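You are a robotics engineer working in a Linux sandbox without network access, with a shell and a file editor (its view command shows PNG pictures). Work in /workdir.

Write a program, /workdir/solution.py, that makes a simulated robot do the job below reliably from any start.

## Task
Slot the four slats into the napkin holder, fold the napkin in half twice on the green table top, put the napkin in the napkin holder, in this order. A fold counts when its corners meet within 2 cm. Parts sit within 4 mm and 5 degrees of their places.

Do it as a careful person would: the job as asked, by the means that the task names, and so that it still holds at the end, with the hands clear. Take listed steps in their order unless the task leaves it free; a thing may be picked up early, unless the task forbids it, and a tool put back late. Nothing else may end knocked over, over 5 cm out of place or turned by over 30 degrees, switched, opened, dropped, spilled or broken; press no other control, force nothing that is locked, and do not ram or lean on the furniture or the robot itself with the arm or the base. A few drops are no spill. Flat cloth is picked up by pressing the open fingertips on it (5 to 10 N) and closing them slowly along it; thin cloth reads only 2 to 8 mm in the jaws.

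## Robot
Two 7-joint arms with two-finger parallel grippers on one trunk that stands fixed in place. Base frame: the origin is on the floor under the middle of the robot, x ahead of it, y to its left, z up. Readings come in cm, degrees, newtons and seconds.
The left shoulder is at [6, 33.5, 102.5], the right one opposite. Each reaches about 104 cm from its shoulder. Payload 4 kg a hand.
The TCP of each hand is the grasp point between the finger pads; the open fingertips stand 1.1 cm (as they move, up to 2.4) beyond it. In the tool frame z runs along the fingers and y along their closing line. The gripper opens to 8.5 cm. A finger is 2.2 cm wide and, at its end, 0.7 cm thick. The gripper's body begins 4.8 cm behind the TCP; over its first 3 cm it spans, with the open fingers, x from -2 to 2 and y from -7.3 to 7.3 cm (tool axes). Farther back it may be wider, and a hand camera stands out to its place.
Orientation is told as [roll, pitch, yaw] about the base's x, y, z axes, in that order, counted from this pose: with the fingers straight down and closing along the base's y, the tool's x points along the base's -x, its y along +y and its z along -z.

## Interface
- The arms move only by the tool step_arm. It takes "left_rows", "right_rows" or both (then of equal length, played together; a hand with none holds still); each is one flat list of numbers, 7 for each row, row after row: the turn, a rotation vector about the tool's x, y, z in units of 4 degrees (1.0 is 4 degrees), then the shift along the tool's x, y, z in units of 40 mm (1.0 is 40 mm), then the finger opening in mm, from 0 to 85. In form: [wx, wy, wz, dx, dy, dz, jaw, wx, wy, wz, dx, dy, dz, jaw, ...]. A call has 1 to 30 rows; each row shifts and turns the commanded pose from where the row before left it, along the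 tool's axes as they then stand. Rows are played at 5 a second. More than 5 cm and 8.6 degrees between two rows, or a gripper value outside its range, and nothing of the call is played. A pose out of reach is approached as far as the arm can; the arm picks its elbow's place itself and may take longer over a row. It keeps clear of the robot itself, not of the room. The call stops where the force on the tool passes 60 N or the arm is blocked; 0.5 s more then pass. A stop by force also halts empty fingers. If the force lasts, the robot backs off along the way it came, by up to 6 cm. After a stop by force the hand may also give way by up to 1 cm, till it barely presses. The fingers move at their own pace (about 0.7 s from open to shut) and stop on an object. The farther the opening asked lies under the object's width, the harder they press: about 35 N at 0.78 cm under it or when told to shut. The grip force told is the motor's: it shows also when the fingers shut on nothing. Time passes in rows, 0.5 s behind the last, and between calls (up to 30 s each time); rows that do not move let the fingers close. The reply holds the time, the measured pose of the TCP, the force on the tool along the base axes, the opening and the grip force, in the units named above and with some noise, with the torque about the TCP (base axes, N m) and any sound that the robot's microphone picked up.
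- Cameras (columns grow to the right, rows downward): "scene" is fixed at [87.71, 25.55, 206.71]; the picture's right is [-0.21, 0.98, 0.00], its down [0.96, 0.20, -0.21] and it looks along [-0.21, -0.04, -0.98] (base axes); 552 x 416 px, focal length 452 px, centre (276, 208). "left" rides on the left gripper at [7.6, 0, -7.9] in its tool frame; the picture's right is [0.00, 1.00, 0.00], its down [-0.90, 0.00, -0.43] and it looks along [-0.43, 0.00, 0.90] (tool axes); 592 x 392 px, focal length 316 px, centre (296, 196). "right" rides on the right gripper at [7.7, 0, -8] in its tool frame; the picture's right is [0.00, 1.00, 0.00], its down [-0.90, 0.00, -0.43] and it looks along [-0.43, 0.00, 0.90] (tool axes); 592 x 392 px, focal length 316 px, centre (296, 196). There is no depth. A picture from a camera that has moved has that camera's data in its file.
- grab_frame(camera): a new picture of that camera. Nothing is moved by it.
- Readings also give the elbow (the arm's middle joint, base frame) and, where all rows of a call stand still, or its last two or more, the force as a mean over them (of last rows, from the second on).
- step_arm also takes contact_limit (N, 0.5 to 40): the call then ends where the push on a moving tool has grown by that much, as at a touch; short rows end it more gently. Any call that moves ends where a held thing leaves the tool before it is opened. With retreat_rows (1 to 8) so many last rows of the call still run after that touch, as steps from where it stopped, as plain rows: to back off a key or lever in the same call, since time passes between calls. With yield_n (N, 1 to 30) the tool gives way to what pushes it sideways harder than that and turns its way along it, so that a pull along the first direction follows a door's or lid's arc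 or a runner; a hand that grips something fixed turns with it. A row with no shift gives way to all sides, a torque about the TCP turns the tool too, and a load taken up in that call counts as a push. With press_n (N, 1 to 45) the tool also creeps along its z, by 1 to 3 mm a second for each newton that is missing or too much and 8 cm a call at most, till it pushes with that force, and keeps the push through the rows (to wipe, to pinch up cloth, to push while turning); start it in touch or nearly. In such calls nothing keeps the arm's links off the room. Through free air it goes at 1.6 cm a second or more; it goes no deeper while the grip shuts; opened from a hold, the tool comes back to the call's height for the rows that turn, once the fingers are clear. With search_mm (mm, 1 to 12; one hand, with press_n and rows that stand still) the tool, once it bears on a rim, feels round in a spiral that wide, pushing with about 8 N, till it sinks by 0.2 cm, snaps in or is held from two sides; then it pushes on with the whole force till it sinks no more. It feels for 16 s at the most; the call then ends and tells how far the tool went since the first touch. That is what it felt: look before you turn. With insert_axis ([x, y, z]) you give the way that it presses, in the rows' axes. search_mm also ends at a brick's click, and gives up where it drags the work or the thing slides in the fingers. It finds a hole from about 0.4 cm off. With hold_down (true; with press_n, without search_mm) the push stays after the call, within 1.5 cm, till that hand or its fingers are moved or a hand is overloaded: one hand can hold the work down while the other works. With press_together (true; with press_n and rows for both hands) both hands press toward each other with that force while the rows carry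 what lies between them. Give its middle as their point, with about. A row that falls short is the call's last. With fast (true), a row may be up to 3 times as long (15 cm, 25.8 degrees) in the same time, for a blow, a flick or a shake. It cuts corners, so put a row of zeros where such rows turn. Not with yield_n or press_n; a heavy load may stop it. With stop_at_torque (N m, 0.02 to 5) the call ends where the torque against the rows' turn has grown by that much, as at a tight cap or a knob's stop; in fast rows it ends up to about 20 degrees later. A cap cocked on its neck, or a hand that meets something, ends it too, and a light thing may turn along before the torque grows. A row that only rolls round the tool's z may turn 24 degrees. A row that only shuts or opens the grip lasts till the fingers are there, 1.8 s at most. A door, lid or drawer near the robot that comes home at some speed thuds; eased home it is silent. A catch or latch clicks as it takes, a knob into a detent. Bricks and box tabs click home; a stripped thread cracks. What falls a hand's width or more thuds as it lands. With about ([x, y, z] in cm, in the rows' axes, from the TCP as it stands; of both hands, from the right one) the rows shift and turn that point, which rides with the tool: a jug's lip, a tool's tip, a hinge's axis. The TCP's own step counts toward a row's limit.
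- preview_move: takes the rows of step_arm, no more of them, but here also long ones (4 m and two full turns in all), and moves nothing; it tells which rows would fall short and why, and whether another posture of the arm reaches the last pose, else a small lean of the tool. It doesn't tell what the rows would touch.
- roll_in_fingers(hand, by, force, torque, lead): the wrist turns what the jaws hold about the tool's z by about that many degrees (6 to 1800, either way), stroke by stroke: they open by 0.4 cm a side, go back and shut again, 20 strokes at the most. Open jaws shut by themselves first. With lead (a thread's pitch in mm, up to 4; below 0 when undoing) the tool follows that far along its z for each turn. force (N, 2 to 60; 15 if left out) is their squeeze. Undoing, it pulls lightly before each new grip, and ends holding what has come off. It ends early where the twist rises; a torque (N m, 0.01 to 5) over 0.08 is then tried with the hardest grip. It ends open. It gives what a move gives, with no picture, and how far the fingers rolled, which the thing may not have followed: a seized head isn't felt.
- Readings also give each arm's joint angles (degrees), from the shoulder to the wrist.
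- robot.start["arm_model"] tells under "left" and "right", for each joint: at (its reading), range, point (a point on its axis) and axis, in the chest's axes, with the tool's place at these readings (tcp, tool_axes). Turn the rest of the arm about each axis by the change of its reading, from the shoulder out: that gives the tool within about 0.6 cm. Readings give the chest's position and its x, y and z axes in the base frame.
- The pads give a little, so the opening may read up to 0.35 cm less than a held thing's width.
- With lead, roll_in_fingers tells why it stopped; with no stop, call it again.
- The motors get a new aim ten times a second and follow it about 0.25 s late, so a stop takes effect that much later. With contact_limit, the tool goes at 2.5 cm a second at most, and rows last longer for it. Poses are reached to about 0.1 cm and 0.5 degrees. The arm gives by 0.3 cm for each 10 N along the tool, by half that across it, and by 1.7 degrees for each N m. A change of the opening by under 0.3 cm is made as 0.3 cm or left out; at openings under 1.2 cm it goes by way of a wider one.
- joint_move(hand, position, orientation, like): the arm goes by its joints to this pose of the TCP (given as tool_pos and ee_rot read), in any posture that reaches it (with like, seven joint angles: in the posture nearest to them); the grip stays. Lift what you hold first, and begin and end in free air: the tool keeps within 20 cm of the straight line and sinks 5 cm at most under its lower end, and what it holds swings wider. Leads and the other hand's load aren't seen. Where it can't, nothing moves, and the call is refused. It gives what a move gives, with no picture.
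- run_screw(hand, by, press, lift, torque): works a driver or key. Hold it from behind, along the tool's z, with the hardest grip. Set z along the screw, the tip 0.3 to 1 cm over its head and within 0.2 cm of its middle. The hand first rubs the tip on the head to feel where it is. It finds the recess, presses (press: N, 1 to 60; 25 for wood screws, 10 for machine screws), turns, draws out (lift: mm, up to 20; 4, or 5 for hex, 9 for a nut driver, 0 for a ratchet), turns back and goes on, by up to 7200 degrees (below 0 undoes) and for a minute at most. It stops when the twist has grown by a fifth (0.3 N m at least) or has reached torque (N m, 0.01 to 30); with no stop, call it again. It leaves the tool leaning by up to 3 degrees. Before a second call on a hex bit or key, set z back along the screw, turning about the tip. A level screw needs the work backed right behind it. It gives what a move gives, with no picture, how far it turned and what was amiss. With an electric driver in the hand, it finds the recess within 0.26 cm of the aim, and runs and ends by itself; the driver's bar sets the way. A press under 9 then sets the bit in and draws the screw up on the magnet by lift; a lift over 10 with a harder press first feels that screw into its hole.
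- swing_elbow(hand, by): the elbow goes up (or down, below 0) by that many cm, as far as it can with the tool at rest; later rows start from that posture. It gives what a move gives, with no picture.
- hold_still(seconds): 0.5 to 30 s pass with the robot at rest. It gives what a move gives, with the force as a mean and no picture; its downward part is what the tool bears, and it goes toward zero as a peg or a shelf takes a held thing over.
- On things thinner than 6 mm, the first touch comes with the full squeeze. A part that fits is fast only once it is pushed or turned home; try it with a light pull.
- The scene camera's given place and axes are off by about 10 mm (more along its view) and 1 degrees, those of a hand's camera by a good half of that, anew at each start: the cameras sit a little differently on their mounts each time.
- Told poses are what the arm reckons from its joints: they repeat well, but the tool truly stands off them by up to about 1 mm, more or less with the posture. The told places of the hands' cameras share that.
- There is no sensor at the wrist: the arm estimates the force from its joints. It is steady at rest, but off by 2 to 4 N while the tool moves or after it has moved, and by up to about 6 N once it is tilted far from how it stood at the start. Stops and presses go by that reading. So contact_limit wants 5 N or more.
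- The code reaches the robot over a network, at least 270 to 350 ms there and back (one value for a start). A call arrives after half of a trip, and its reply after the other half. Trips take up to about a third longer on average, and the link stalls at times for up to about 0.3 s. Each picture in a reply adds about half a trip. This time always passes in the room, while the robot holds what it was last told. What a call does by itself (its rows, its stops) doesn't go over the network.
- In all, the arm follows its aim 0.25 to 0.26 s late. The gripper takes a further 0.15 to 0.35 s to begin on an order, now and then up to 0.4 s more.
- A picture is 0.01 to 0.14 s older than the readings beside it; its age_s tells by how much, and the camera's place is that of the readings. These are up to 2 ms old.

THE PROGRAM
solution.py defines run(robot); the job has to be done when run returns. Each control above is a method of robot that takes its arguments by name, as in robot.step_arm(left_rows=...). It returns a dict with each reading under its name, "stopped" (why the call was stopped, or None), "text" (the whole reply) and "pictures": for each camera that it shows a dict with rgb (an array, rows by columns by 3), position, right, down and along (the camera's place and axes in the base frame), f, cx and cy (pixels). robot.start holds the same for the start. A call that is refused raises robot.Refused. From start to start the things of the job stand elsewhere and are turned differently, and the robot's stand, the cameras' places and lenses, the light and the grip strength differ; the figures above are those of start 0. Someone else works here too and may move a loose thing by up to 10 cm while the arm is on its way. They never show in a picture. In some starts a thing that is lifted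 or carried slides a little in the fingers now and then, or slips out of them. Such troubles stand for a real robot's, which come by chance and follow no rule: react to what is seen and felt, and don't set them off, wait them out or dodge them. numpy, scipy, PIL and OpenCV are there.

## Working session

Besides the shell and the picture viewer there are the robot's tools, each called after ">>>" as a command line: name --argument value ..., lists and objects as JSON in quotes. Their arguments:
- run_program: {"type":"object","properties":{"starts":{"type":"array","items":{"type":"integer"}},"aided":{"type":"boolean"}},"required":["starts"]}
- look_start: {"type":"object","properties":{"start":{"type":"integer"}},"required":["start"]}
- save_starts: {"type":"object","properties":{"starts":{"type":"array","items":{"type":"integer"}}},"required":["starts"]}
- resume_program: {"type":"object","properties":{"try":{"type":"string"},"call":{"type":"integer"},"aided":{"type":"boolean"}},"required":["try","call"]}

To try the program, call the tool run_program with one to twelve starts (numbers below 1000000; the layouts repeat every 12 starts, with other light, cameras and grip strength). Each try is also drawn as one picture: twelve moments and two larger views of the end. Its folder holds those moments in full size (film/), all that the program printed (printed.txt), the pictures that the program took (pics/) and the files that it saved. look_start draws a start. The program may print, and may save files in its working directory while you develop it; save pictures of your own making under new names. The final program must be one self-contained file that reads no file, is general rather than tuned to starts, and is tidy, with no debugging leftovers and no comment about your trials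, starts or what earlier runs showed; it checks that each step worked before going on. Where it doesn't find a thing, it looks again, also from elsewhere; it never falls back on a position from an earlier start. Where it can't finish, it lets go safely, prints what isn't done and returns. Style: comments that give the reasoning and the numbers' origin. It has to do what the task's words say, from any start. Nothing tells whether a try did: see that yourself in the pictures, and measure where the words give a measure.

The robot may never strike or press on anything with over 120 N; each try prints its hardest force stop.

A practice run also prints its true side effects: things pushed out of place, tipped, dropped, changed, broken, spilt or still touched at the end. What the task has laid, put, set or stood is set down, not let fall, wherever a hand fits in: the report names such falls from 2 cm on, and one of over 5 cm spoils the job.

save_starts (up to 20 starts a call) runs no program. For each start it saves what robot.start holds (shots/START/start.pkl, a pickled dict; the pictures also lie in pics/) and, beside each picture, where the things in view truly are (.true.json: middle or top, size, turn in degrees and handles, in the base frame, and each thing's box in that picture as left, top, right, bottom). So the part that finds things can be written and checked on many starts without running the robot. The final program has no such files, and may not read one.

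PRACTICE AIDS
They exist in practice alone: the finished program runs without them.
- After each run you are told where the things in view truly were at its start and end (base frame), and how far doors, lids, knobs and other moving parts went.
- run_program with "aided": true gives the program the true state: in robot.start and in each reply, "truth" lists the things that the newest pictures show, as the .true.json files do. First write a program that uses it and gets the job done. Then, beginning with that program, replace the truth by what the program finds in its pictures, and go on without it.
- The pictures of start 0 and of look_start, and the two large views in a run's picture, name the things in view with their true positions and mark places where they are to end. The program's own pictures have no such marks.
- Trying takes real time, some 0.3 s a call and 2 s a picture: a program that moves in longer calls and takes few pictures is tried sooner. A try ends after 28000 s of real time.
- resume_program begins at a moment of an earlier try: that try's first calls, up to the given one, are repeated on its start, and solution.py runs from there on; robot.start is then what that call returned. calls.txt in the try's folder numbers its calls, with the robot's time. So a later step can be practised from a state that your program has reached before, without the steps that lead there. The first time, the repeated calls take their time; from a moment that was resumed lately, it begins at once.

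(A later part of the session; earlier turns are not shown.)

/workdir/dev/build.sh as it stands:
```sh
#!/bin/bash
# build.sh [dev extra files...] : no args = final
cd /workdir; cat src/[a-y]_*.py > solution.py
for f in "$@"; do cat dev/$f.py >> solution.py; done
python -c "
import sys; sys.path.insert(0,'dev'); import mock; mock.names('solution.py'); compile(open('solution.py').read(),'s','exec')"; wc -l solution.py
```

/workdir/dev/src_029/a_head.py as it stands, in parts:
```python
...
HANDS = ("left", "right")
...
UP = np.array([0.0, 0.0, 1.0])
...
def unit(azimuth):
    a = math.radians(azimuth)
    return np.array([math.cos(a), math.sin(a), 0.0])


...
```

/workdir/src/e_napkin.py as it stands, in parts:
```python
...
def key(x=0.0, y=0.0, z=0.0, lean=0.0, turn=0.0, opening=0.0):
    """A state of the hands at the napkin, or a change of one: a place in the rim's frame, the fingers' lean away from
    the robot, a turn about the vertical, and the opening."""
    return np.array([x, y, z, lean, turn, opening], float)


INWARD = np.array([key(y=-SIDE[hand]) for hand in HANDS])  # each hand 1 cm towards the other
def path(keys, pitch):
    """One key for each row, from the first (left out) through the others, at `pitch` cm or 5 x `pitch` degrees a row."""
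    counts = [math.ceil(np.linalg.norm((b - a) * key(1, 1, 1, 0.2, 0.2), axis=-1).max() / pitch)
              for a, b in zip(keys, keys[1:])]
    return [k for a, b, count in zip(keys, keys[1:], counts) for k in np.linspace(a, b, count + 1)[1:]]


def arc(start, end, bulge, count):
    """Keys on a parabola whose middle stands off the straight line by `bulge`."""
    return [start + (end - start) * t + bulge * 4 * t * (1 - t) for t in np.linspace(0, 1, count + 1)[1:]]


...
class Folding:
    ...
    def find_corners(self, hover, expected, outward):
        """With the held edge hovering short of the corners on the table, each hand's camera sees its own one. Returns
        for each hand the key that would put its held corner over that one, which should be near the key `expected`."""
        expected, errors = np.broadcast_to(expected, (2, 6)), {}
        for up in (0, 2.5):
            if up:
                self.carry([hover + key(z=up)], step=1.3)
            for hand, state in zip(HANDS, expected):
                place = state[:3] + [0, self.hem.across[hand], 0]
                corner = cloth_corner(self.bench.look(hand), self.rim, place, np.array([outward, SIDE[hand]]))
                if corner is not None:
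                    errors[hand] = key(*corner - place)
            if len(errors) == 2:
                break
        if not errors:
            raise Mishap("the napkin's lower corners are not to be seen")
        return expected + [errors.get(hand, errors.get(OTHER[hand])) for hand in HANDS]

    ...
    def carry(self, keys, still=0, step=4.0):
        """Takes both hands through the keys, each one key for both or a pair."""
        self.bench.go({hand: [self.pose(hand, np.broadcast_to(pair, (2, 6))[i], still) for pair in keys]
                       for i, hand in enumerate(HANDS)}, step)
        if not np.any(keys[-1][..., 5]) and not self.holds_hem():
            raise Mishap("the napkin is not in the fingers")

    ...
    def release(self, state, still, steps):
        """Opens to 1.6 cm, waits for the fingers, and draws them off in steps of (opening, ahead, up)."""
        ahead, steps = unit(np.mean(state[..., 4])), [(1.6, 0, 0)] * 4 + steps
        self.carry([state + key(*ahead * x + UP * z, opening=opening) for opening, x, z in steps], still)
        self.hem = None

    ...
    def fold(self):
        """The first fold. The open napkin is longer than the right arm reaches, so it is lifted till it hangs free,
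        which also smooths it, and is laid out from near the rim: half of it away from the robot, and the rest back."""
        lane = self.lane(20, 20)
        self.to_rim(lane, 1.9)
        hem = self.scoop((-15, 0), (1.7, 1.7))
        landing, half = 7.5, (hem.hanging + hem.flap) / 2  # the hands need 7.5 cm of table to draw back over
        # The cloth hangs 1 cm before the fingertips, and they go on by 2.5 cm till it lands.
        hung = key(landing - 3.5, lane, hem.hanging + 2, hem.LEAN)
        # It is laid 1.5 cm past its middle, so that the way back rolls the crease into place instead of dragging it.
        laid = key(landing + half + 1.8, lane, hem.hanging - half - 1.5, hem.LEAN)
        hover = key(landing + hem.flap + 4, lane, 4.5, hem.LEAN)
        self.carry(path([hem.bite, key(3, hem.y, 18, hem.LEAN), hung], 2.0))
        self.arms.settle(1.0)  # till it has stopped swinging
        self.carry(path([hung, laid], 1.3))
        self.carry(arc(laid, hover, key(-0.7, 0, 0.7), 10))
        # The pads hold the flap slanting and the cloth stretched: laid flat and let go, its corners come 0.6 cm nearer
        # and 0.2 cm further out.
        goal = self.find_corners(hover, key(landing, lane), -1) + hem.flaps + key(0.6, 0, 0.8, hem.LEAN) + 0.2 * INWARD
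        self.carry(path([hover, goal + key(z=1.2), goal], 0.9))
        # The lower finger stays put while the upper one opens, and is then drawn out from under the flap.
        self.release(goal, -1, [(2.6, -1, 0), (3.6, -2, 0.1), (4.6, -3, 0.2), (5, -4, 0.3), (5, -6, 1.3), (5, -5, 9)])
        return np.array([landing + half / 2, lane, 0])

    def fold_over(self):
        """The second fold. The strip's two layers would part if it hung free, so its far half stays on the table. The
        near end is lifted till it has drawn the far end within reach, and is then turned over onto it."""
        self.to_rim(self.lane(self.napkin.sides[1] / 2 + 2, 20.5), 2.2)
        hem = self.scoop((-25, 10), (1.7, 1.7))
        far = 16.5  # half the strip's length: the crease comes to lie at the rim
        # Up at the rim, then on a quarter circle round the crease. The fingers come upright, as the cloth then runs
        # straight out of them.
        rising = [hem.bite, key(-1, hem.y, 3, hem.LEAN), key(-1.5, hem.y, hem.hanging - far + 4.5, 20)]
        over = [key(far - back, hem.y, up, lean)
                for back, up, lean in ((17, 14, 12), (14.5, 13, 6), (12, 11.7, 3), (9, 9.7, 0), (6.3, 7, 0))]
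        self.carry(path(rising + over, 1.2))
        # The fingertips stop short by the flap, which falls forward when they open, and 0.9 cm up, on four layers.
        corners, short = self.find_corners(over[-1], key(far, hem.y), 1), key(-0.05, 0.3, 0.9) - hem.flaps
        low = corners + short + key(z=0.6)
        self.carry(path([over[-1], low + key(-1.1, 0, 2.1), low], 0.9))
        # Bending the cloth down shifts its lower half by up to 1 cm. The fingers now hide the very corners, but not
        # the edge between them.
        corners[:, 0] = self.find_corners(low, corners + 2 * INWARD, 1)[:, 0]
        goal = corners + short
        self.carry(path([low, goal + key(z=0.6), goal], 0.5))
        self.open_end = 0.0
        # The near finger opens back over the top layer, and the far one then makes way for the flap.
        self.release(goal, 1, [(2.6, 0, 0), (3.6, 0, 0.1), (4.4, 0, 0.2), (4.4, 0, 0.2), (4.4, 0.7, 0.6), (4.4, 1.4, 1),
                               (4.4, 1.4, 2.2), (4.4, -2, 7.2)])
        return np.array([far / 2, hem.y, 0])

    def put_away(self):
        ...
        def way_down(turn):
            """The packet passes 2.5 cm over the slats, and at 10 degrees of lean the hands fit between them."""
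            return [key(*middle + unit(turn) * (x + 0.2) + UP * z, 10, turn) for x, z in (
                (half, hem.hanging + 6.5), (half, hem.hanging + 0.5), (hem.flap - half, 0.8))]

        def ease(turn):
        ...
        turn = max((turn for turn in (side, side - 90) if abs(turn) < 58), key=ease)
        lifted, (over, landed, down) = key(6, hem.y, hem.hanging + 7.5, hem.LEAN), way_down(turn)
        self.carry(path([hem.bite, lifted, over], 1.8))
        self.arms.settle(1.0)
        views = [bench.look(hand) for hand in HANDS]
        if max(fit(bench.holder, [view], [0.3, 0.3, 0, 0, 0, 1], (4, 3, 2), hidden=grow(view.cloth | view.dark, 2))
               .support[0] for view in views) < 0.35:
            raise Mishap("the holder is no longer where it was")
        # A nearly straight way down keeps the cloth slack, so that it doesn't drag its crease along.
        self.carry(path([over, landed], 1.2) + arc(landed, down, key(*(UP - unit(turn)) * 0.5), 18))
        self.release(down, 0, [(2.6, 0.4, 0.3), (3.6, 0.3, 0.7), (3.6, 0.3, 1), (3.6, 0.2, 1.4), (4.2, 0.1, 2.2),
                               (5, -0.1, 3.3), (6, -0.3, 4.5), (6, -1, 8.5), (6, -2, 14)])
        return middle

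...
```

```bash
cd /workdir; python - <<'E'
p='src/e_napkin.py'; s=open(p).read()
def rep(old,new):
    global s
    assert s.count(old)==1,old; s=s.replace(old,new)
rep('''        # The pads hold the flap slanting and the cloth stretched: laid flat and let go, its corners come 0.6 cm nearer
        # and 0.2 cm further out.
        goal = self.find_corners(hover, key(landing, lane), -1) + hem.flaps + key(0.6, 0, 0.8, hem.LEAN) + 0.2 * INWARD
''','''        # The pads hold the flap slanting and the cloth stretched: laid flat and let go, its corners come 0.6 cm nearer,
        # 0.2 cm to the left and 0.2 cm further out.
        corners = self.find_corners(hover, key(landing, lane), -1)
        goal = corners + hem.flaps + key(0.6, -0.2, 0.8, hem.LEAN) + 0.2 * INWARD
''')
a=s.index("        # The fingertips stop short by the flap"); b=s.index("        return np.array([far / 2, hem.y, 0])")
s=s[:a]+'''        # The fingertips stop short by the flap, which falls forward when they open, and 0.9 cm up, on four layers.
        goal = self.find_corners(over[-1], key(far, hem.y), 1) - hem.flaps + key(-0.2, 0.4, 0.9)
        self.carry(path([over[-1], goal + key(-1.1, 0, 2.7), goal], 0.8))
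        self.open_end = 0.0
        # The near finger stays put behind the flap, so that no layer can fall back, while the far one makes way.
        self.release(goal, -1, [(2.6, 0, 0), (3.6, 0, 0.1), (4.4, 0, 0.2), (4.4, 0, 0.2), (4.4, 0.5, 0.6), (4.4, 1, 1.1),
                                (4.4, 1, 2.2), (4.4, -2, 7.2)])
'''+s[b:]
rep('''            """The packet passes 2.5 cm over the slats, and at 10 degrees of lean the hands fit between them."""
            return [key(*middle + unit(turn) * (x + 0.2) + UP * z, 10, turn) for x, z in (
                (half, hem.hanging + 6.5), (half, hem.hanging + 0.5), (hem.flap - half, 0.8))]
''','''            """The packet passes 2.5 cm over the slats, and at 10 degrees of lean the hands fit between them. They draw
            back about 1.5 cm further than the cloth is long: slack would gather in the lowest layer and push it out."""
            return [key(*middle + unit(turn) * x + UP * z, 10, turn) for x, z in (
                (half, hem.hanging + 6.5), (half + 0.6, hem.hanging + 0.5), (hem.flap - half - 0.2, 1.4))]
''')
rep('''        # A nearly straight way down keeps the cloth slack, so that it doesn't drag its crease along.
        self.carry(path([over, landed], 1.2) + arc(landed, down, key(*(UP - unit(turn)) * 0.5), 18))
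''','''        self.carry(path([over, landed], 1.2) + arc(landed, down, key(*(UP - unit(turn)) * 0.8), 18))
''')
rep('''        expected, errors = np.broadcast_to(expected, (2, 6)), {}
        for up in (0, 2.5):
            if up:
                self.carry([hover + key(z=up)], step=1.3)
            for hand, state in zip(HANDS, expected):
                place = state[:3] + [0, self.hem.across[hand], 0]
''','''        errors = {}
        for up in (0, 2.5):
            if up:
                self.carry([hover + key(z=up)], step=1.3)
            for hand in HANDS:
                place = expected[:3] + [0, self.hem.across[hand], 0]
''')
open(p,'w').write(s)
E
cp -r src dev/src_037; dev/build.sh z_dev cl var
```

```text
UNDEFINED _F in _brief
1716 solution.py
```

```bash
cd /workdir; ls; ls dev src; wc -l src/*.py solution.py; cat dev/build.sh; cat dev/var.py
```

```text
dev
m_hand.png
m_scene.png
pics
runs
shots
solution.py
src
start0
z.png
z2.png
dev:
base0.py
base1.py
build.sh
c3.py
c4.py
cl.py
cloth1.py
cloth2.py
cs.py
dbg.py
drop.py
dry.py
e10.py
e11.py
e12.py
e13.py
e14.py
e15.py
e16.py
e9.py
e_old.py
e_old2.py
ev.sh
f1.py
f2.py
fd.py
fo.py
hem.py
kin.py
lay.py
lg.sh
lib.py
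m1.py
mc.py
mm.py
mock.py
mont.py
pa.py
pk.py
reach.py
rs.py
sh.py
src_029
src_037
sum.sh
sum2.py
t1.py
tb.py
tc.py
tr.py
v1.py
var.py
var0.py
z_dev.py

src:
a_head.py
b_vision.py
c_bench.py
d_slats.py
e_napkin.py
y_run.py
   202 src/a_head.py
   411 src/b_vision.py
   166 src/c_bench.py
   411 src/d_slats.py
   390 src/e_napkin.py
    19 src/y_run.py
  1716 solution.py
  3315 total
#!/bin/bash
# build.sh [dev extra files...] : no args = final
cd /workdir; cat src/[a-y]_*.py > solution.py
for f in "$@"; do cat dev/$f.py >> solution.py; done
python -c "
import sys; sys.path.insert(0,'dev'); import mock; mock.names('solution.py'); compile(open('solution.py').read(),'s','exec')"; wc -l solution.py
SLATS = True
PEEK = True
VARIANT = {}
```

```bash
cd /workdir; cat src/a_head.py src/b_vision.py
```

```text
"""Slot four slats into the napkin holder, fold the napkin twice, lay it in the holder."""
import itertools
import math
import re

import cv2
import numpy as np
from scipy.spatial.transform import Rotation

HANDS = ("left", "right")
OTHER = {"left": "right", "right": "left"}
SIDE = {"left": 1, "right": -1}
UP = np.array([0.0, 0.0, 1.0])


class Mishap(Exception):
    """A step did not work; the program looks again and goes on from what it sees."""


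class GiveUp(Exception):
    """The job cannot be finished."""


# ---------------------------------------------------------------- geometry

def unit(azimuth):
    a = math.radians(azimuth)
    return np.array([math.cos(a), math.sin(a), 0.0])


def azimuth_of(v):
    return math.degrees(math.atan2(v[1], v[0]))


def wrap(angle, period=360.0):
    return (angle + period / 2) % period - period / 2


def apart(a, b):
    """Distance seen from above."""
    return np.linalg.norm((np.asarray(a) - b)[..., :2], axis=-1)


def turn_by(rotvec):
    return cv2.Rodrigues(np.radians(np.array(rotvec, float)))[0]


def turn_z(angle):
    return turn_by([0.0, 0.0, angle])


def join_axes(heading, lean_x=0.0, lean_y=0.0):
    """Tool axes with x towards the heading and the fingers leaning from straight down towards (lean_x, lean_y)."""
    return turn_by([lean_y, -lean_x, 0.0]) @ turn_z(heading) @ np.diag([1.0, -1.0, -1.0])


def split_axes(axes):
    """The inverse of join_axes."""
    d = axes[:, 2]
    lean = d[:2] / max(np.hypot(*d[:2]), 1e-9) * math.degrees(math.acos(np.clip(-d[2], -1, 1)))
    return np.r_[azimuth_of((turn_by([lean[1], -lean[0], 0]).T @ axes)[:, 0]), lean]


def tip_reach(opening):
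    """How far the fingertips stand beyond the TCP: they swing on 5.75 cm links, from 1.1 (open) to 2.4 (shut)."""
    return math.sqrt(5.75 ** 2 - (opening / 2 - 0.55) ** 2) - 3.3


def gripper_points(opening):
    """Points on the outside of fingers, body and camera, in the tool's frame, for judging clearance."""
    y, tip = opening / 2, tip_reach(opening)
    profile = [(1.1, y, tip), (1.1, y + 0.75, tip), (1.1, y + 0.75, tip - 1.2), (1.1, y + 1.35, tip - 1.9),
               (1.35, y + 1.35, tip - 3.3), (1.35, y + 3.1, tip - 4.7), (2.0, 7.0, -6.0), (3.8, 4.0, -7.8)]
    rim = np.vstack([np.linspace(a, b, 4) for a, b in zip(profile, profile[1:])])
    camera = np.mgrid[6:9.1:1.5, -4.5:4.6:1.5, -6.5:-6].reshape(3, -1).T
    return np.vstack([rim * [x, side, 1] for x in (-1, 0, 1) for side in (-1, 1)] + [camera])


# ---------------------------------------------------------------- arms

class Arms:
    """Turns tool poses (place, axes[, opening in cm]) into rows, and tells which poses are in reach."""
    UPPER_ARM, FOREARM, HAND = 42.08, 31.43, 30.95  # lengths between the joints of the arm model

    def __init__(self, robot):
        self.robot = robot
        self.reading = robot.start
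        chest = np.array(robot.start["chest position"], float)
        self.shoulder = {h: chest + [6.0, SIDE[h] * 33.5, 0.0] for h in HANDS}
        self.jaw = {h: float(np.clip(robot.start[h + "_width"], 0, 8.5)) for h in HANDS}

    def call(self, control, **arguments):
        try:
            self.reading = getattr(self.robot, control)(**arguments)
        except self.robot.Refused as reason:
            raise Mishap(f"the robot refused a move: {reason}") from None

    def pose(self, hand):
        turn = Rotation.from_euler("xyz", self.reading[hand + "_ee_rot"], degrees=True).as_matrix()
        return np.array(self.reading[hand + "_tool_pos"], float), turn @ np.diag([-1.0, 1.0, -1.0])

    def width(self, hand):
        return self.reading[hand + "_width"]

    def holds(self, hand):
        """Whether the shut fingers have something rigid between them."""
        return self.jaw[hand] == 0 and self.width(hand) > 0.45

    def posture(self, hand, place, axes):
        """Shoulder-to-wrist distance, the three wrist angles and the arm's azimuth, with the elbow up."""
        d = axes[:, 2]
        span = place - self.HAND * d - self.shoulder[hand]
        stretch = np.linalg.norm(span)
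        cosine = (stretch ** 2 + self.FOREARM ** 2 - self.UPPER_ARM ** 2) / (2 * stretch * self.FOREARM)
        slope = math.asin(span[2] / stretch) - math.acos(max(-1.0, min(1.0, cosine)))
        azimuth = azimuth_of(span)
        forearm = unit(azimuth) * math.cos(slope) + UP * math.sin(slope)
        under = unit(azimuth) * math.sin(slope) - UP * math.cos(slope)
        bend = math.degrees(math.acos(max(-1.0, min(1.0, forearm @ d))))
        twist = math.degrees(math.atan2(unit(azimuth + 90) @ d, under @ d))
        roll = math.degrees(math.atan2(forearm @ axes[:, 1], forearm @ axes[:, 0]))
        return stretch, bend, twist, roll, azimuth

    def margin(self, hand, place, axes, *_):
        """Room left to the nearest limit, roughly in cm; a nearly straight wrist counts as one, as it is singular."""
        stretch, bend, twist, roll, _ = self.posture(hand, place, axes)
        return min(73.4 - stretch, stretch - 26, (116 - bend) / 3, (bend - 18) / 3, (135 - abs(twist)) / 8,
                   (170 - abs(roll)) / 5)

    def angles(self, hand, place, axes):
        """Heading and lean, the heading unwound so that the last joint stays within its range on the way."""
        angles = split_axes(axes)
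        *_, roll, azimuth = self.posture(hand, place, axes)
        angles[0] = azimuth + roll + wrap(angles[0] - azimuth - roll)
        return angles

    def between(self, hand, start, goal, share):
        a, b = self.angles(hand, *start[:2]), self.angles(hand, *goal[:2])
        return start[0] + (goal[0] - start[0]) * share, join_axes(*(a + (b - a) * share))

    def rows(self, ways, step):
        """Rows of at most `step` cm and 8 degrees that take the hands through their poses together."""
        state = {h: (*self.pose(h), self.jaw[h]) for h in ways}
        rows = {h: [] for h in ways}
        for k in range(max(map(len, ways.values()))):
            goals = {h: (*way[min(k, len(way) - 1)], state[h][2])[:3] for h, way in ways.items()}
            count = 1
            for h, goal in goals.items():
                change = self.angles(h, *goal[:2]) - self.angles(h, *state[h][:2])
                count = max(count, math.ceil(np.linalg.norm(goal[0] - state[h][0]) / step - 0.02),
                            math.ceil((abs(change[0]) + np.hypot(*change[1:])) / 8 - 0.02))
            for h, goal in goals.items():
                poses = [self.between(h, state[h], goal, i / count) for i in range(count + 1)]
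                for (place, axes), (next_place, next_axes) in zip(poses, poses[1:]):
                    turn = Rotation.from_matrix(axes.T @ next_axes).as_rotvec(degrees=True)
                    rows[h].append([*turn / 4, *(next_place - place) @ axes / 4, goal[2] * 10])
            state = goals
        return rows

    def play(self, rows, **options):
        """Returns whether all rows were played to their end."""
        first = 0
        while first < len(next(iter(rows.values()))):
            part = {h: r[first:first + 30] for h, r in rows.items()}
            flat = {h + "_rows": [float(x) for row in r for x in row] for h, r in part.items()}
            self.call("step_arm", **flat, **options)
            self.jaw.update({h: r[-1][6] / 10 for h, r in part.items()})
            lost = re.search(r"row (\d+).*left the tool", self.reading["text"])
            if lost and all(r[int(lost[1]) - 1][6] > 0 for r in part.values()):
                first += int(lost[1])  # open fingers that only rested on the cloth have lost nothing
                continue
            if lost:
                self.settle(1.0)  # the fingers are still closing on nothing
            if self.reading["stopped"] or "out of reach" in self.reading["text"]:
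                return False
            first += 30
        return True

    def follow(self, ways, step=4.0, **options):
        if min(self.margin(h, *pose) for h, way in ways.items() for pose in way) < -2:
            raise Mishap("a pose lies out of reach")
        return self.play(self.rows(ways, step), **options)

    def move(self, hand, *way, step=4.0, **options):
        return self.follow({hand: way}, step, **options)

    def grip(self, hands, *openings, **options):
        return self.play({h: [[0.0] * 6 + [w * 10] for w in openings] for h in hands}, **options)

    def settle(self, seconds=0.5):
        self.call("hold_still", seconds=seconds)

    def reset_posture(self, hand):
        """Rows let the elbow drift, and can even take the wrist through its straight position. In free air, this puts
        the arm back into the posture that `margin` reckons with."""
        _, bend, _, roll, azimuth = self.posture(hand, *self.pose(hand))
        joints = self.reading[hand + "_joint angles"]
        if joints[5] < 0:
            self.call("joint_move", hand=hand, position=self.reading[hand + "_tool_pos"],
                      orientation=self.reading[hand + "_ee_rot"], like=[-azimuth, 25.0, 0.0, 90.0, 0.0, bend, -roll])
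        elif abs(joints[4]) > 20:
            self.call("swing_elbow", hand=hand, by=15)

# ---------------------------------------------------------------- pictures

# The hand cameras' told place and axes (right, down, along) in the tool's frame.
CAMERA_PLACE = np.array([7.65, 0.0, -7.94])
CAMERA_AXES = np.array([[0, -0.9026, -0.4306], [1, 0, 0], [0, -0.4306, 0.9026]])
CUBE = np.array(list(itertools.product((-1.0, 1.0), repeat=3)))


def grow(mask, by):
    """Widens a mask by so many cells, or narrows it if `by` is negative."""
    disc = cv2.getStructuringElement(cv2.MORPH_ELLIPSE, (2 * abs(by) + 1,) * 2)
    return (cv2.dilate if by > 0 else cv2.erode)(mask.astype(np.uint8), disc) > 0


def patches(mask, least):
    """The connected patches of at least so many cells, the largest first."""
    count, labels, stats, _ = cv2.connectedComponentsWithStats(mask.astype(np.uint8), connectivity=4)
    return [labels == i for i in sorted(range(1, count), key=lambda i: -stats[i, 4]) if stats[i, 4] >= least]


def rectangle(points):
    """Middle, sides and turn (within 45 degrees) of the smallest rectangle round the points, seen from above."""
    middle, sides, turn = cv2.minAreaRect(points[:, :2].astype(np.float32))
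    if round((turn - wrap(turn, 90)) / 90) % 2:
        sides = sides[::-1]
    return np.r_[middle, points[0, 2]], np.array(sides), wrap(turn, 90)


class Camera:
    """What has been learnt of one camera: how it truly sits on its mount, and how it renders the table's green."""

    def __init__(self, off_cm, off_degrees):
        self.fix = np.zeros(6)
        self.spread = np.repeat([off_cm, off_degrees], 3)
        self.green = None


class View:
    """One picture, with its pixels sorted by colour."""

    def __init__(self, camera, picture):
        self.camera = camera
        self.told = (np.array(picture["position"], float),
                     np.array([picture["right"], picture["down"], picture["along"]], float).T)
        self.f, self.centre = picture["f"], np.array([picture["cx"], picture["cy"]]) - 0.5
        self.rgb = np.asarray(picture["rgb"], np.float32)
        self.size = np.array(self.rgb.shape[1::-1])
        # log(R/G) and log(G/B), counted from those of the table, are free of shading and of the camera's cast.
        smooth = cv2.GaussianBlur(self.rgb, (0, 0), 0.7) + 4
        tint, bright = np.log(smooth[..., :2] / smooth[..., 1:]), smooth.max(2)
        if camera.green is None:
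            lit = tint[(bright > 60) & (tint[..., 1] > 0.08)]
            greenness = lit[:, 1] - 3 * lit[:, 0]
            camera.green = np.median(lit[greenness > np.percentile(greenness, 90)], axis=0)
            for _ in range(3):
                camera.green = np.median(lit[np.linalg.norm(lit - camera.green, axis=1) < 0.07], axis=0)
        # The limits lie midway between the table (0, 0), wood (0.35, 0.15), slats (0.8, -0.1) and blue (-0.2, -0.6).
        a, b = np.moveaxis(tint - camera.green, 2, 0)
        self.red = (a - 0.45 * b > 0.45) & (bright > 25)
        pale = (bright > 232) & (a + b > 0.1) & (b > -0.01)  # wood so bright that its red is clipped
        self.wood = (pale | (a > 0.16) & (b > 0.7 * a - 0.24)) & ~self.red & (bright > 45)
        self.green = (np.abs(a) < 0.11) & (b > -0.09 + 0.7 * np.maximum(a, 0)) & ~pale & (bright > 35)
        self.blue = (b < -0.38) & (a < 0.05) & (bright > 35)
        self.dark = (bright < 62) & ~self.red & ~self.green
        # The napkin's white has the tint of the robot's grey, but even in shadow it is 0.6 times as bright as the table.
        table = np.median(bright[self.green]) if self.green.any() else 255
        self.lit = bright > 0.6 * table
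        self.cloth = (b < -0.11) & (a < 0.2) & self.lit | self.blue & (b < -0.45)

    def pose(self, fix=None):
        fix = self.camera.fix if fix is None else fix
        place, axes = self.told
        return place + axes @ fix[:3], axes @ turn_by(fix[3:])

    def tool(self):
        """The pose of the tool that carried the camera."""
        axes = self.told[1] @ CAMERA_AXES.T
        return self.told[0] - axes @ CAMERA_PLACE, axes

    def project(self, points, fix=None):
        place, axes = self.pose(fix)
        local = (points - place) @ axes
        return self.centre + self.f * local[..., :2] / np.maximum(local[..., 2:], 0.5)

    def on_level(self, pixels, z):
        """Where the rays of these pixels meet the height z."""
        place, axes = self.pose()
        pixels = np.asarray(pixels, float)
        rays = np.concatenate([(pixels - self.centre) / self.f, np.ones(pixels.shape[:-1] + (1,))], -1) @ axes.T
        return place + rays * (z - place[2]) / np.minimum(rays[..., 2:], -0.05)

    def at(self, mask, pixels, outside=False):
        cell = np.rint(pixels).astype(int)
        inside = ((cell >= 0) & (cell < self.size)).all(-1)
        cell = np.clip(cell, 0, self.size - 1)
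        return np.where(inside, mask[cell[..., 1], cell[..., 0]], outside)

    def shows(self, mask, points, outside=False):
        return self.at(mask, self.project(points), outside)

    def cover(self, things):
        """The pixels that these things take up."""
        mask = np.zeros(self.rgb.shape[:2], np.uint8)
        for thing in things:
            for middle, half in thing.boxes:
                corners = np.clip(self.project(thing.world(middle + CUBE * half)), -4000, 4000)
                cv2.fillConvexPoly(mask, cv2.convexHull(np.rint(corners * 8).astype(np.int32)), 1, shift=3)
        return mask > 0

    def table_top(self):
        """The pixels of the table and of what lies on it: the hull of the large green patches."""
        green = patches(grow(self.green, -2), 1200)
        mask = np.zeros(self.rgb.shape[:2], np.uint8)
        if green:
            cv2.fillConvexPoly(mask, cv2.convexHull(np.argwhere(np.any(green, axis=0))[:, ::-1].astype(np.int32)), 1)
        return mask > 0


class Thing:
    """A rigid thing made of boxes, each a (middle, half sizes) in the thing's own frame."""
< truncated lines 324-348 >
...n itertools.product(((0, 1, 2), (1, 2, 0), (2, 0, 1)), (0, 1), (0, 1)):
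                if facing[si, i] != facing[sj, j]:
                    out = np.zeros(3)
                    out[[i, j]] = 2 * si - 1, 2 * sj - 1
                    along = np.eye(3)[k] * (half[k] - 0.2)  # corners are blurred
                    yield middle + out * half - along, middle + out * half + along, out

    def outline(self, view):
        """Points of the silhouette, their pixels and the outward normals there."""
        rows = []
        for start, end, out in self.edges(self.local(view.pose()[0])):
            length = np.linalg.norm(end - start)
            points = np.linspace(start, end, max(4, int(length / 0.4)))
            rows.append([points, points + 0.05 * (end - start) / length, points + 0.05 * out])
        points = np.concatenate(rows, axis=1)
        pixels, along, outward = view.project(self.world(points))
        normals = (along - pixels)[:, ::-1] * [1, -1]
        normals /= np.linalg.norm(normals, axis=1, keepdims=True) + 1e-9
        normals *= np.sign(((outward - pixels) * normals).sum(1))[:, None]
        keep = ((pixels > 5) & (pixels < view.size - 6)).all(1)
        if len(self.boxes) > 1:
            keep &= ~view.at(view.cover([self]), pixels + 2.5 * normals)
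        return points[0, keep], pixels[keep], normals[keep]


class Slat(Thing):
    """Axes: along its length, through its faces, across its width. Sizes as measured in calibrated pictures."""
    boxes = np.array([([0, 0, 0], [9.65, 0.45, 2.0])])
    body = np.mgrid[-9.4:9.5:0.94, -0.25:0.3:0.5, -1.8:1.9:0.9].reshape(3, -1).T
    weight, shading = 0.2, 1

    @staticmethod
    def colours(view):
        return view.red, ~view.red & ~view.dark

    def flipped(self, along, across):
        """The same slat with its axes named the other way round (signs of 1 or -1)."""
        return Slat(self.place, self.axes * [along, along * across, across])

    def lowest(self):
        return self.world(CUBE * self.boxes[0, 1])[:, 2].min()


class Holder(Thing):
    """Its origin is the middle of the base's top. Sizes as measured in calibrated pictures: a base of 24 x 24 x 1 cm,
    and posts 3.2 cm high, each a core with two outer cheeks and an inner pillar, between which the slots lie."""
    POST = 3.2
    SLOT_LINE, SLOT_END = 10.45, 9.75
    boxes = np.array([([0, 0, -0.5], [12, 12, 0.5])] + [
        ([sx * x, sy * y, 1.6], [a, b, 1.6]) for sx, sy in CUBE[::2, :2]
        for x, y, a, b in ((10.78, 10.78, 1.03, 1.03), (11.46, 9.4, 0.35, 0.35), (9.4, 11.46, 0.35, 0.35),
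                           (9.45, 9.45, 0.4, 0.4))])
    weight, shading = 0.05, 1

    @staticmethod
    def colours(view):
        return view.wood | view.red, ~view.wood & ~view.red & ~view.dark

    def slot(self, k):
        """A slat seated in side k."""
        return Slat(self.world(unit(90 * k) * self.SLOT_LINE + 2.0 * UP), self.axes @ turn_z(90 * k + 90))

    def filled(self, sides):
        """The holder with slats in these sides."""
        slats = [(self.local(self.slot(k).place), np.abs(turn_z(90 * k + 90) @ Slat.boxes[0, 1])) for k in sides]
        return Holder(self.place, self.axes, [*Holder.boxes, *slats])


class OpenFingers(Thing):
    """The straight edges of the two pads at full opening, in the tool's frame, short of their rounded corners.
    They move with the camera, so the arm's own errors don't enter and they weigh much more than the holder."""
    weight, shading = 2.0, 0

    @staticmethod
    def colours(view):
        return ~view.green & ~view.wood & ~view.red, view.green

    def edges(self, eye):
        for side in (1, -1):
            yield from np.array([([-1.02, 4.25, -1.2], [-1.02, 4.25, 0.4], [-1, -1, 0]),
                                 ([-0.55, 4.25, 0.91], [0.55, 4.25, 0.91], [0, -1, 1]),
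                                 ([1.1, 4.94, 0.1], [1.1, 4.94, 0.55], [1, 1, 0]),
                                 ([1.0, 4.45, 0.79], [1.0, 4.8, 0.79], [1, 0, 1])]) * [1, side, 1]


class Rim(Thing):
    """The table's edge that faces the robot: x runs into the table, y along the edge."""
    weight, shading = 0.05, 0

    @staticmethod
    def colours(view):
        return view.green, view.wood

    def edges(self, eye):
        yield np.array([[0, -40.0, 0], [0, 40, 0], [-1, 0, 0]])


def find_edges(view, thing, reach, hidden):
    """Looks along each normal of the outline, up to `reach` pixels, for the change from the thing's colour to the
    background's. Returns the points that have one, their normals, where it lies, and how many points were in view."""
    points, pixels, normals = thing.outline(view)
    if hidden is not None:
        clear = ~view.at(hidden, pixels - 3 * normals) & ~view.at(hidden, pixels + 3 * normals)
        points, pixels, normals = points[clear], pixels[clear], normals[clear]
    steps = np.arange(-reach - 3, reach + 3.5)
    inside, outside = (view.at(m, pixels[:, None] + steps[:, None] * normals[:, None]) for m in thing.colours(view))
    crossing = inside[:, 1:-5] & inside[:, 2:-4] & outside[:, 5:-1] & outside[:, 6:]
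    found = crossing.any(1)
    offset = steps[3:-3][np.where(crossing, np.abs(steps[3:-3]), np.inf).argmin(1)][found]
    pixels, normals = pixels[found], normals[found]
    # To a fraction of a pixel: add up how much of the inner colour the blurred pixels hold. For coloured things only
    # the hue counts, as their side faces and shadows change the brightness right at the edge.
    for _ in range(3 if found.any() else 0):
        line = pixels[:, None] + (offset[:, None] + np.arange(-3.5, 3.6, 0.5))[..., None] * normals[:, None]
        colour = cv2.remap(view.rgb, line.astype(np.float32), None, cv2.INTER_LINEAR, borderMode=cv2.BORDER_REPLICATE)
        inner, outer = colour[:, :3].mean(1), colour[:, -3:].mean(1)
        grey = (inner + outer) / (np.linalg.norm(inner + outer, axis=1, keepdims=True) + 1e-6)
        axis = inner - outer - thing.shading * grey * ((inner - outer) * grey).sum(1, keepdims=True)
        share = ((colour - outer[:, None]) * axis[:, None]).sum(2) / (((inner - outer) * axis).sum(1)[:, None] + 1e-6)
        offset = offset + np.clip(0.5 * share[:, 3:-3].sum(1) - 2.25, -1.5, 1.5)
    return points[found], normals, (pixels * normals).sum(1) + offset, len(points)


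def fit(thing, views, freedom, reaches=(12, 8, 5, 3, 2, 2), cameras=(), known=(), hidden=None):
    """Moves the thing till its silhouette lies on the edges seen (robust least squares). `freedom` is how far off it
    may be, in cm and degrees along and about its own axes. The mounts of `cameras` are fitted along with it, helped
    by `known`, pairs of a view and a thing whose place is certain."""
    spread = np.concatenate([freedom] + [camera.spread for camera in cameras])
    free = np.flatnonzero(spread)
    x = np.concatenate([np.zeros(6)] + [camera.fix for camera in cameras])
    sights = [(view, None) for view in views] + list(known)

    def misfit(x):
        moved, fixes = thing.moved(x), dict(zip(cameras, x[6:].reshape(-1, 6)))
        return [(view.project((other or moved).world(points), fixes.get(view.camera)) * normals).sum(1) - edge
                for (view, other), (points, normals, edge, _) in zip(sights, matches)]

    for reach in reaches:
        matches = [find_edges(view, other or thing.moved(x), reach, hidden) for view, other in sights]
        trust = np.concatenate([np.full(len(m[0]), (other or thing).weight) for m, (_, other) in zip(matches, sights)])
        for _ in range(2):
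            error = np.concatenate(misfit(x))
            slope = np.array([np.concatenate(misfit(x + 0.01 * np.eye(len(x))[i])) - error for i in free]).T / 0.01
            weight = trust / (1 + (error / (0.3 * reach)) ** 2)
            x[free] -= np.linalg.solve(slope.T @ (slope * weight[:, None]) + np.diag(spread[free] ** -2.0),
                                       slope.T @ (weight * error) + x[free] / spread[free] ** 2)
        for camera, fix in zip(cameras, x[6:].reshape(-1, 6)):
            camera.fix = fix.copy()
    fitted = thing.moved(x)
    fitted.support = np.array([(np.abs(e) < 1.5).sum() / max(m[3], 20) for e, m in zip(misfit(x), matches)])
    return fitted


def find_holder(view, level, level_doubt=0.0, last=None):
    """The holder, as the square of wood on the table, or None. `level` is the height of its base's top, if doubtful
    to be corrected from its size in the picture; its sides keep the numbers that they had in `last`."""
    eye = view.pose()[0]
    span = view.f / (eye[2] - level)  # pixels to a cm
    wood = (view.wood | view.red) & view.table_top()
    for patch in patches(grow(grow(grow(wood, int(0.8 * span)), -int(0.8 * span) - int(2.5 * span)), int(2.5 * span)), 200 * span ** 2):
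        middle, sides, turn = rectangle(view.on_level(np.argwhere(patch)[:, ::-1], level))
        if level_doubt:
            middle = eye + (middle - eye) * np.clip(24.3 / sides.mean(), 0.7, 1.4)
        if last:
            turn += 90 * round((azimuth_of(last.axes[:, 0]) - turn) / 90)
        holder = fit(Holder(middle, turn_z(turn), last and last.boxes), [view], [2, 2, level_doubt, 0, 0, 5],
                     (20, 12, 8, 5, 3, 2, 2))
        if holder.support[0] > 0.5:
            return holder
    return None


def filled_share(slat, views):
    """How much of the slat's body falls on red, or where the fingers or the picture's border hide it."""
    return np.mean([view.shows(view.red | view.dark, slat.world(Slat.body), True) for view in views])


def find_slats(views, spot, level, seated):
    """The loose slats round a spot, however they lie. Space is carved down to what is red in all views; slats are
    the straight bars in it, and the roll of each is that which fits the edges best."""
    cells = spot * [1, 1, 0] + np.mgrid[-17:17:0.4, -17:17:0.4, level + 0.4:level + 10:0.4].reshape(3, -1).T
    for view in views:
        cells = cells[view.shows(view.red | view.dark, cells, True)]
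    cells = cells[np.sum([view.shows(view.red, cells) for view in views], axis=0) >= len(views) - 1]
    for slat in seated:
        cells = cells[slat.distance(cells) > 0.8]
    chance, slats = np.random.default_rng(0), []
    for _ in range(7):
        if len(cells) < 200:
            break
        best = 0, None, None
        for a, b in chance.choice(cells, (600, 2)):
            if np.linalg.norm(a - b) > 9:
                along = (b - a) / np.linalg.norm(b - a)
                where = (cells - a) @ along
                near = ((cells - a) ** 2).sum(1) - where ** 2 < 0.7 ** 2
                count = np.minimum(np.unique(np.floor(where[near]), return_counts=True)[1], 12).sum()
                best = max(best, (count, a, along), key=lambda entry: entry[0])
        if best[0] < 100:
            break
        _, middle, along = best
        for _ in range(4):
            where = (cells - middle) @ along
            bar = ((cells - middle) ** 2).sum(1) - where ** 2 < 2.3 ** 2
            middle = cells[bar].mean(0)
            along = np.linalg.eigh(np.cov(cells[bar].T))[1][:, 2]
        middle = middle + along * np.percentile((cells[bar] - middle) @ along, [1, 99]).mean()
        level_side = unit(azimuth_of(along) + 90)
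        upright, tries = np.c_[along, level_side, np.cross(along, level_side)], []
        for roll in np.arange(0, 180, 22.5):
            slat = Slat(middle, upright @ turn_by([roll, 0, 0]))
            slat.place[2] += max(0.0, level - slat.lowest())
            tries.append(fit(slat, views, [1.5, 1, 1, 15, 5, 5], (14, 9, 5, 3, 2)))
        slat = max(tries, key=lambda s: s.support.mean() + filled_share(s, views))
        # The roll is what the pictures tell least well, and a slat cannot rest a few degrees off its edge or face.
        roll = wrap(math.degrees(math.atan2(*slat.axes[2, 1:])), 90)
        if abs(roll) < 14:
            slat = fit(slat.moved([0, 0, 0, -roll, 0, 0]), views, [1, 1, 1, 0, 2, 2], (5, 3, 2))
        if slat.support.mean() > 0.3 and filled_share(slat, views) > 0.8 and slat.lowest() > level - 0.6 and all(
                (other.distance(slat.world(Slat.body)) < 0).mean() < 0.1 for other in slats + seated):
            slats.append(slat)
            bar = slat.distance(cells) < 1.2
        cells = cells[~bar]
    # In a row of slats, the images of different ones can add up to a ghost above them, which has no red of its own.
    low = [slat for slat in slats if slat.lowest() < level + 1.5]
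    return [slat for slat in slats if slat in low or max(
        view.shows(view.red & ~grow(view.cover(low + seated), 2), slat.world(Slat.body)).mean() for view in views) > 0.15]


class Outline:
    """The napkin as it lies, in the rim's frame. Its corners run near left, near right, far right, far left."""

    def __init__(self, points):
        self.middle, self.sides, self.turn = rectangle(points)
        self.corners = np.array([points[np.argmax(points @ unit(self.turn + a))] for a in (135, -135, -45, 45)])
        self.fullness = cv2.contourArea(points[:, :2].astype(np.float32)) / self.sides.prod()


def cloth_points(view, rim, height=0.0):
    """The border of the napkin's pixels, cast on the table, or None if there are none."""
    span = view.f / (view.pose()[0][2] - rim.place[2])  # pixels to a cm
    blue = grow(grow(view.blue, -1), 1)
    # No part of the check lies more than 2.5 cm from a blue square.
    mask = grow(grow(grow(view.cloth, 1), -3), 2) & (cv2.distanceTransform((~blue).astype(np.uint8), cv2.DIST_L2, 5) < 2.8 * span)
    patch = max(patches(mask, 12 * span ** 2), key=lambda p: (p & blue).sum(), default=None)
    if patch is None:
        return None
    border = max(cv2.findContours(patch.astype(np.uint8), cv2.RETR_EXTERNAL, cv2.CHAIN_APPROX_NONE)[0], key=len)[:, 0]
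    return rim.local(view.on_level(border, rim.place[2] + height)) * [1, 1, 0]


def cloth_corner(view, rim, expected, outward):
    """The corner of the cloth on the table that points `outward` (signs along x and y), within 4 cm of where it is
    expected, or None. Close under the hand the cloth is too dim for its tint to tell, so all counts as cloth that is
    not table, lit wood or the shut fingers."""
    fingers = Thing(*view.tool(), [([0, 0, 0], [1.3, 1.5, 2.5]), ([0, 0, -3.6], [1.5, 4, 2])])
    x, y = np.mgrid[-4:4:0.1, -4:4:0.1]
    cells = expected * [1, 1, 0] + np.dstack([x, y, 0.1 + 0 * x])
    cloth = view.shows(~view.green & ~(view.wood & view.lit) & ~view.cover([fingers]), rim.world(cells))
    found = patches(grow(grow(cloth & (cells[..., 0] > 0.7), -3), 5) & cloth, 150)
    if not found:
        return None
    # Where two layers lie a little apart, the two directions find one corner each.
    cells = cells[found[0]]
    corner = np.mean([cells[np.argmax(cells[:, :2] @ (outward * w))] for w in np.array([(1, 0.45), (0.45, 1)])], axis=0)
    return corner * [1, 1, 0] if np.abs(corner - expected)[:2].max() < 3.6 else None
```

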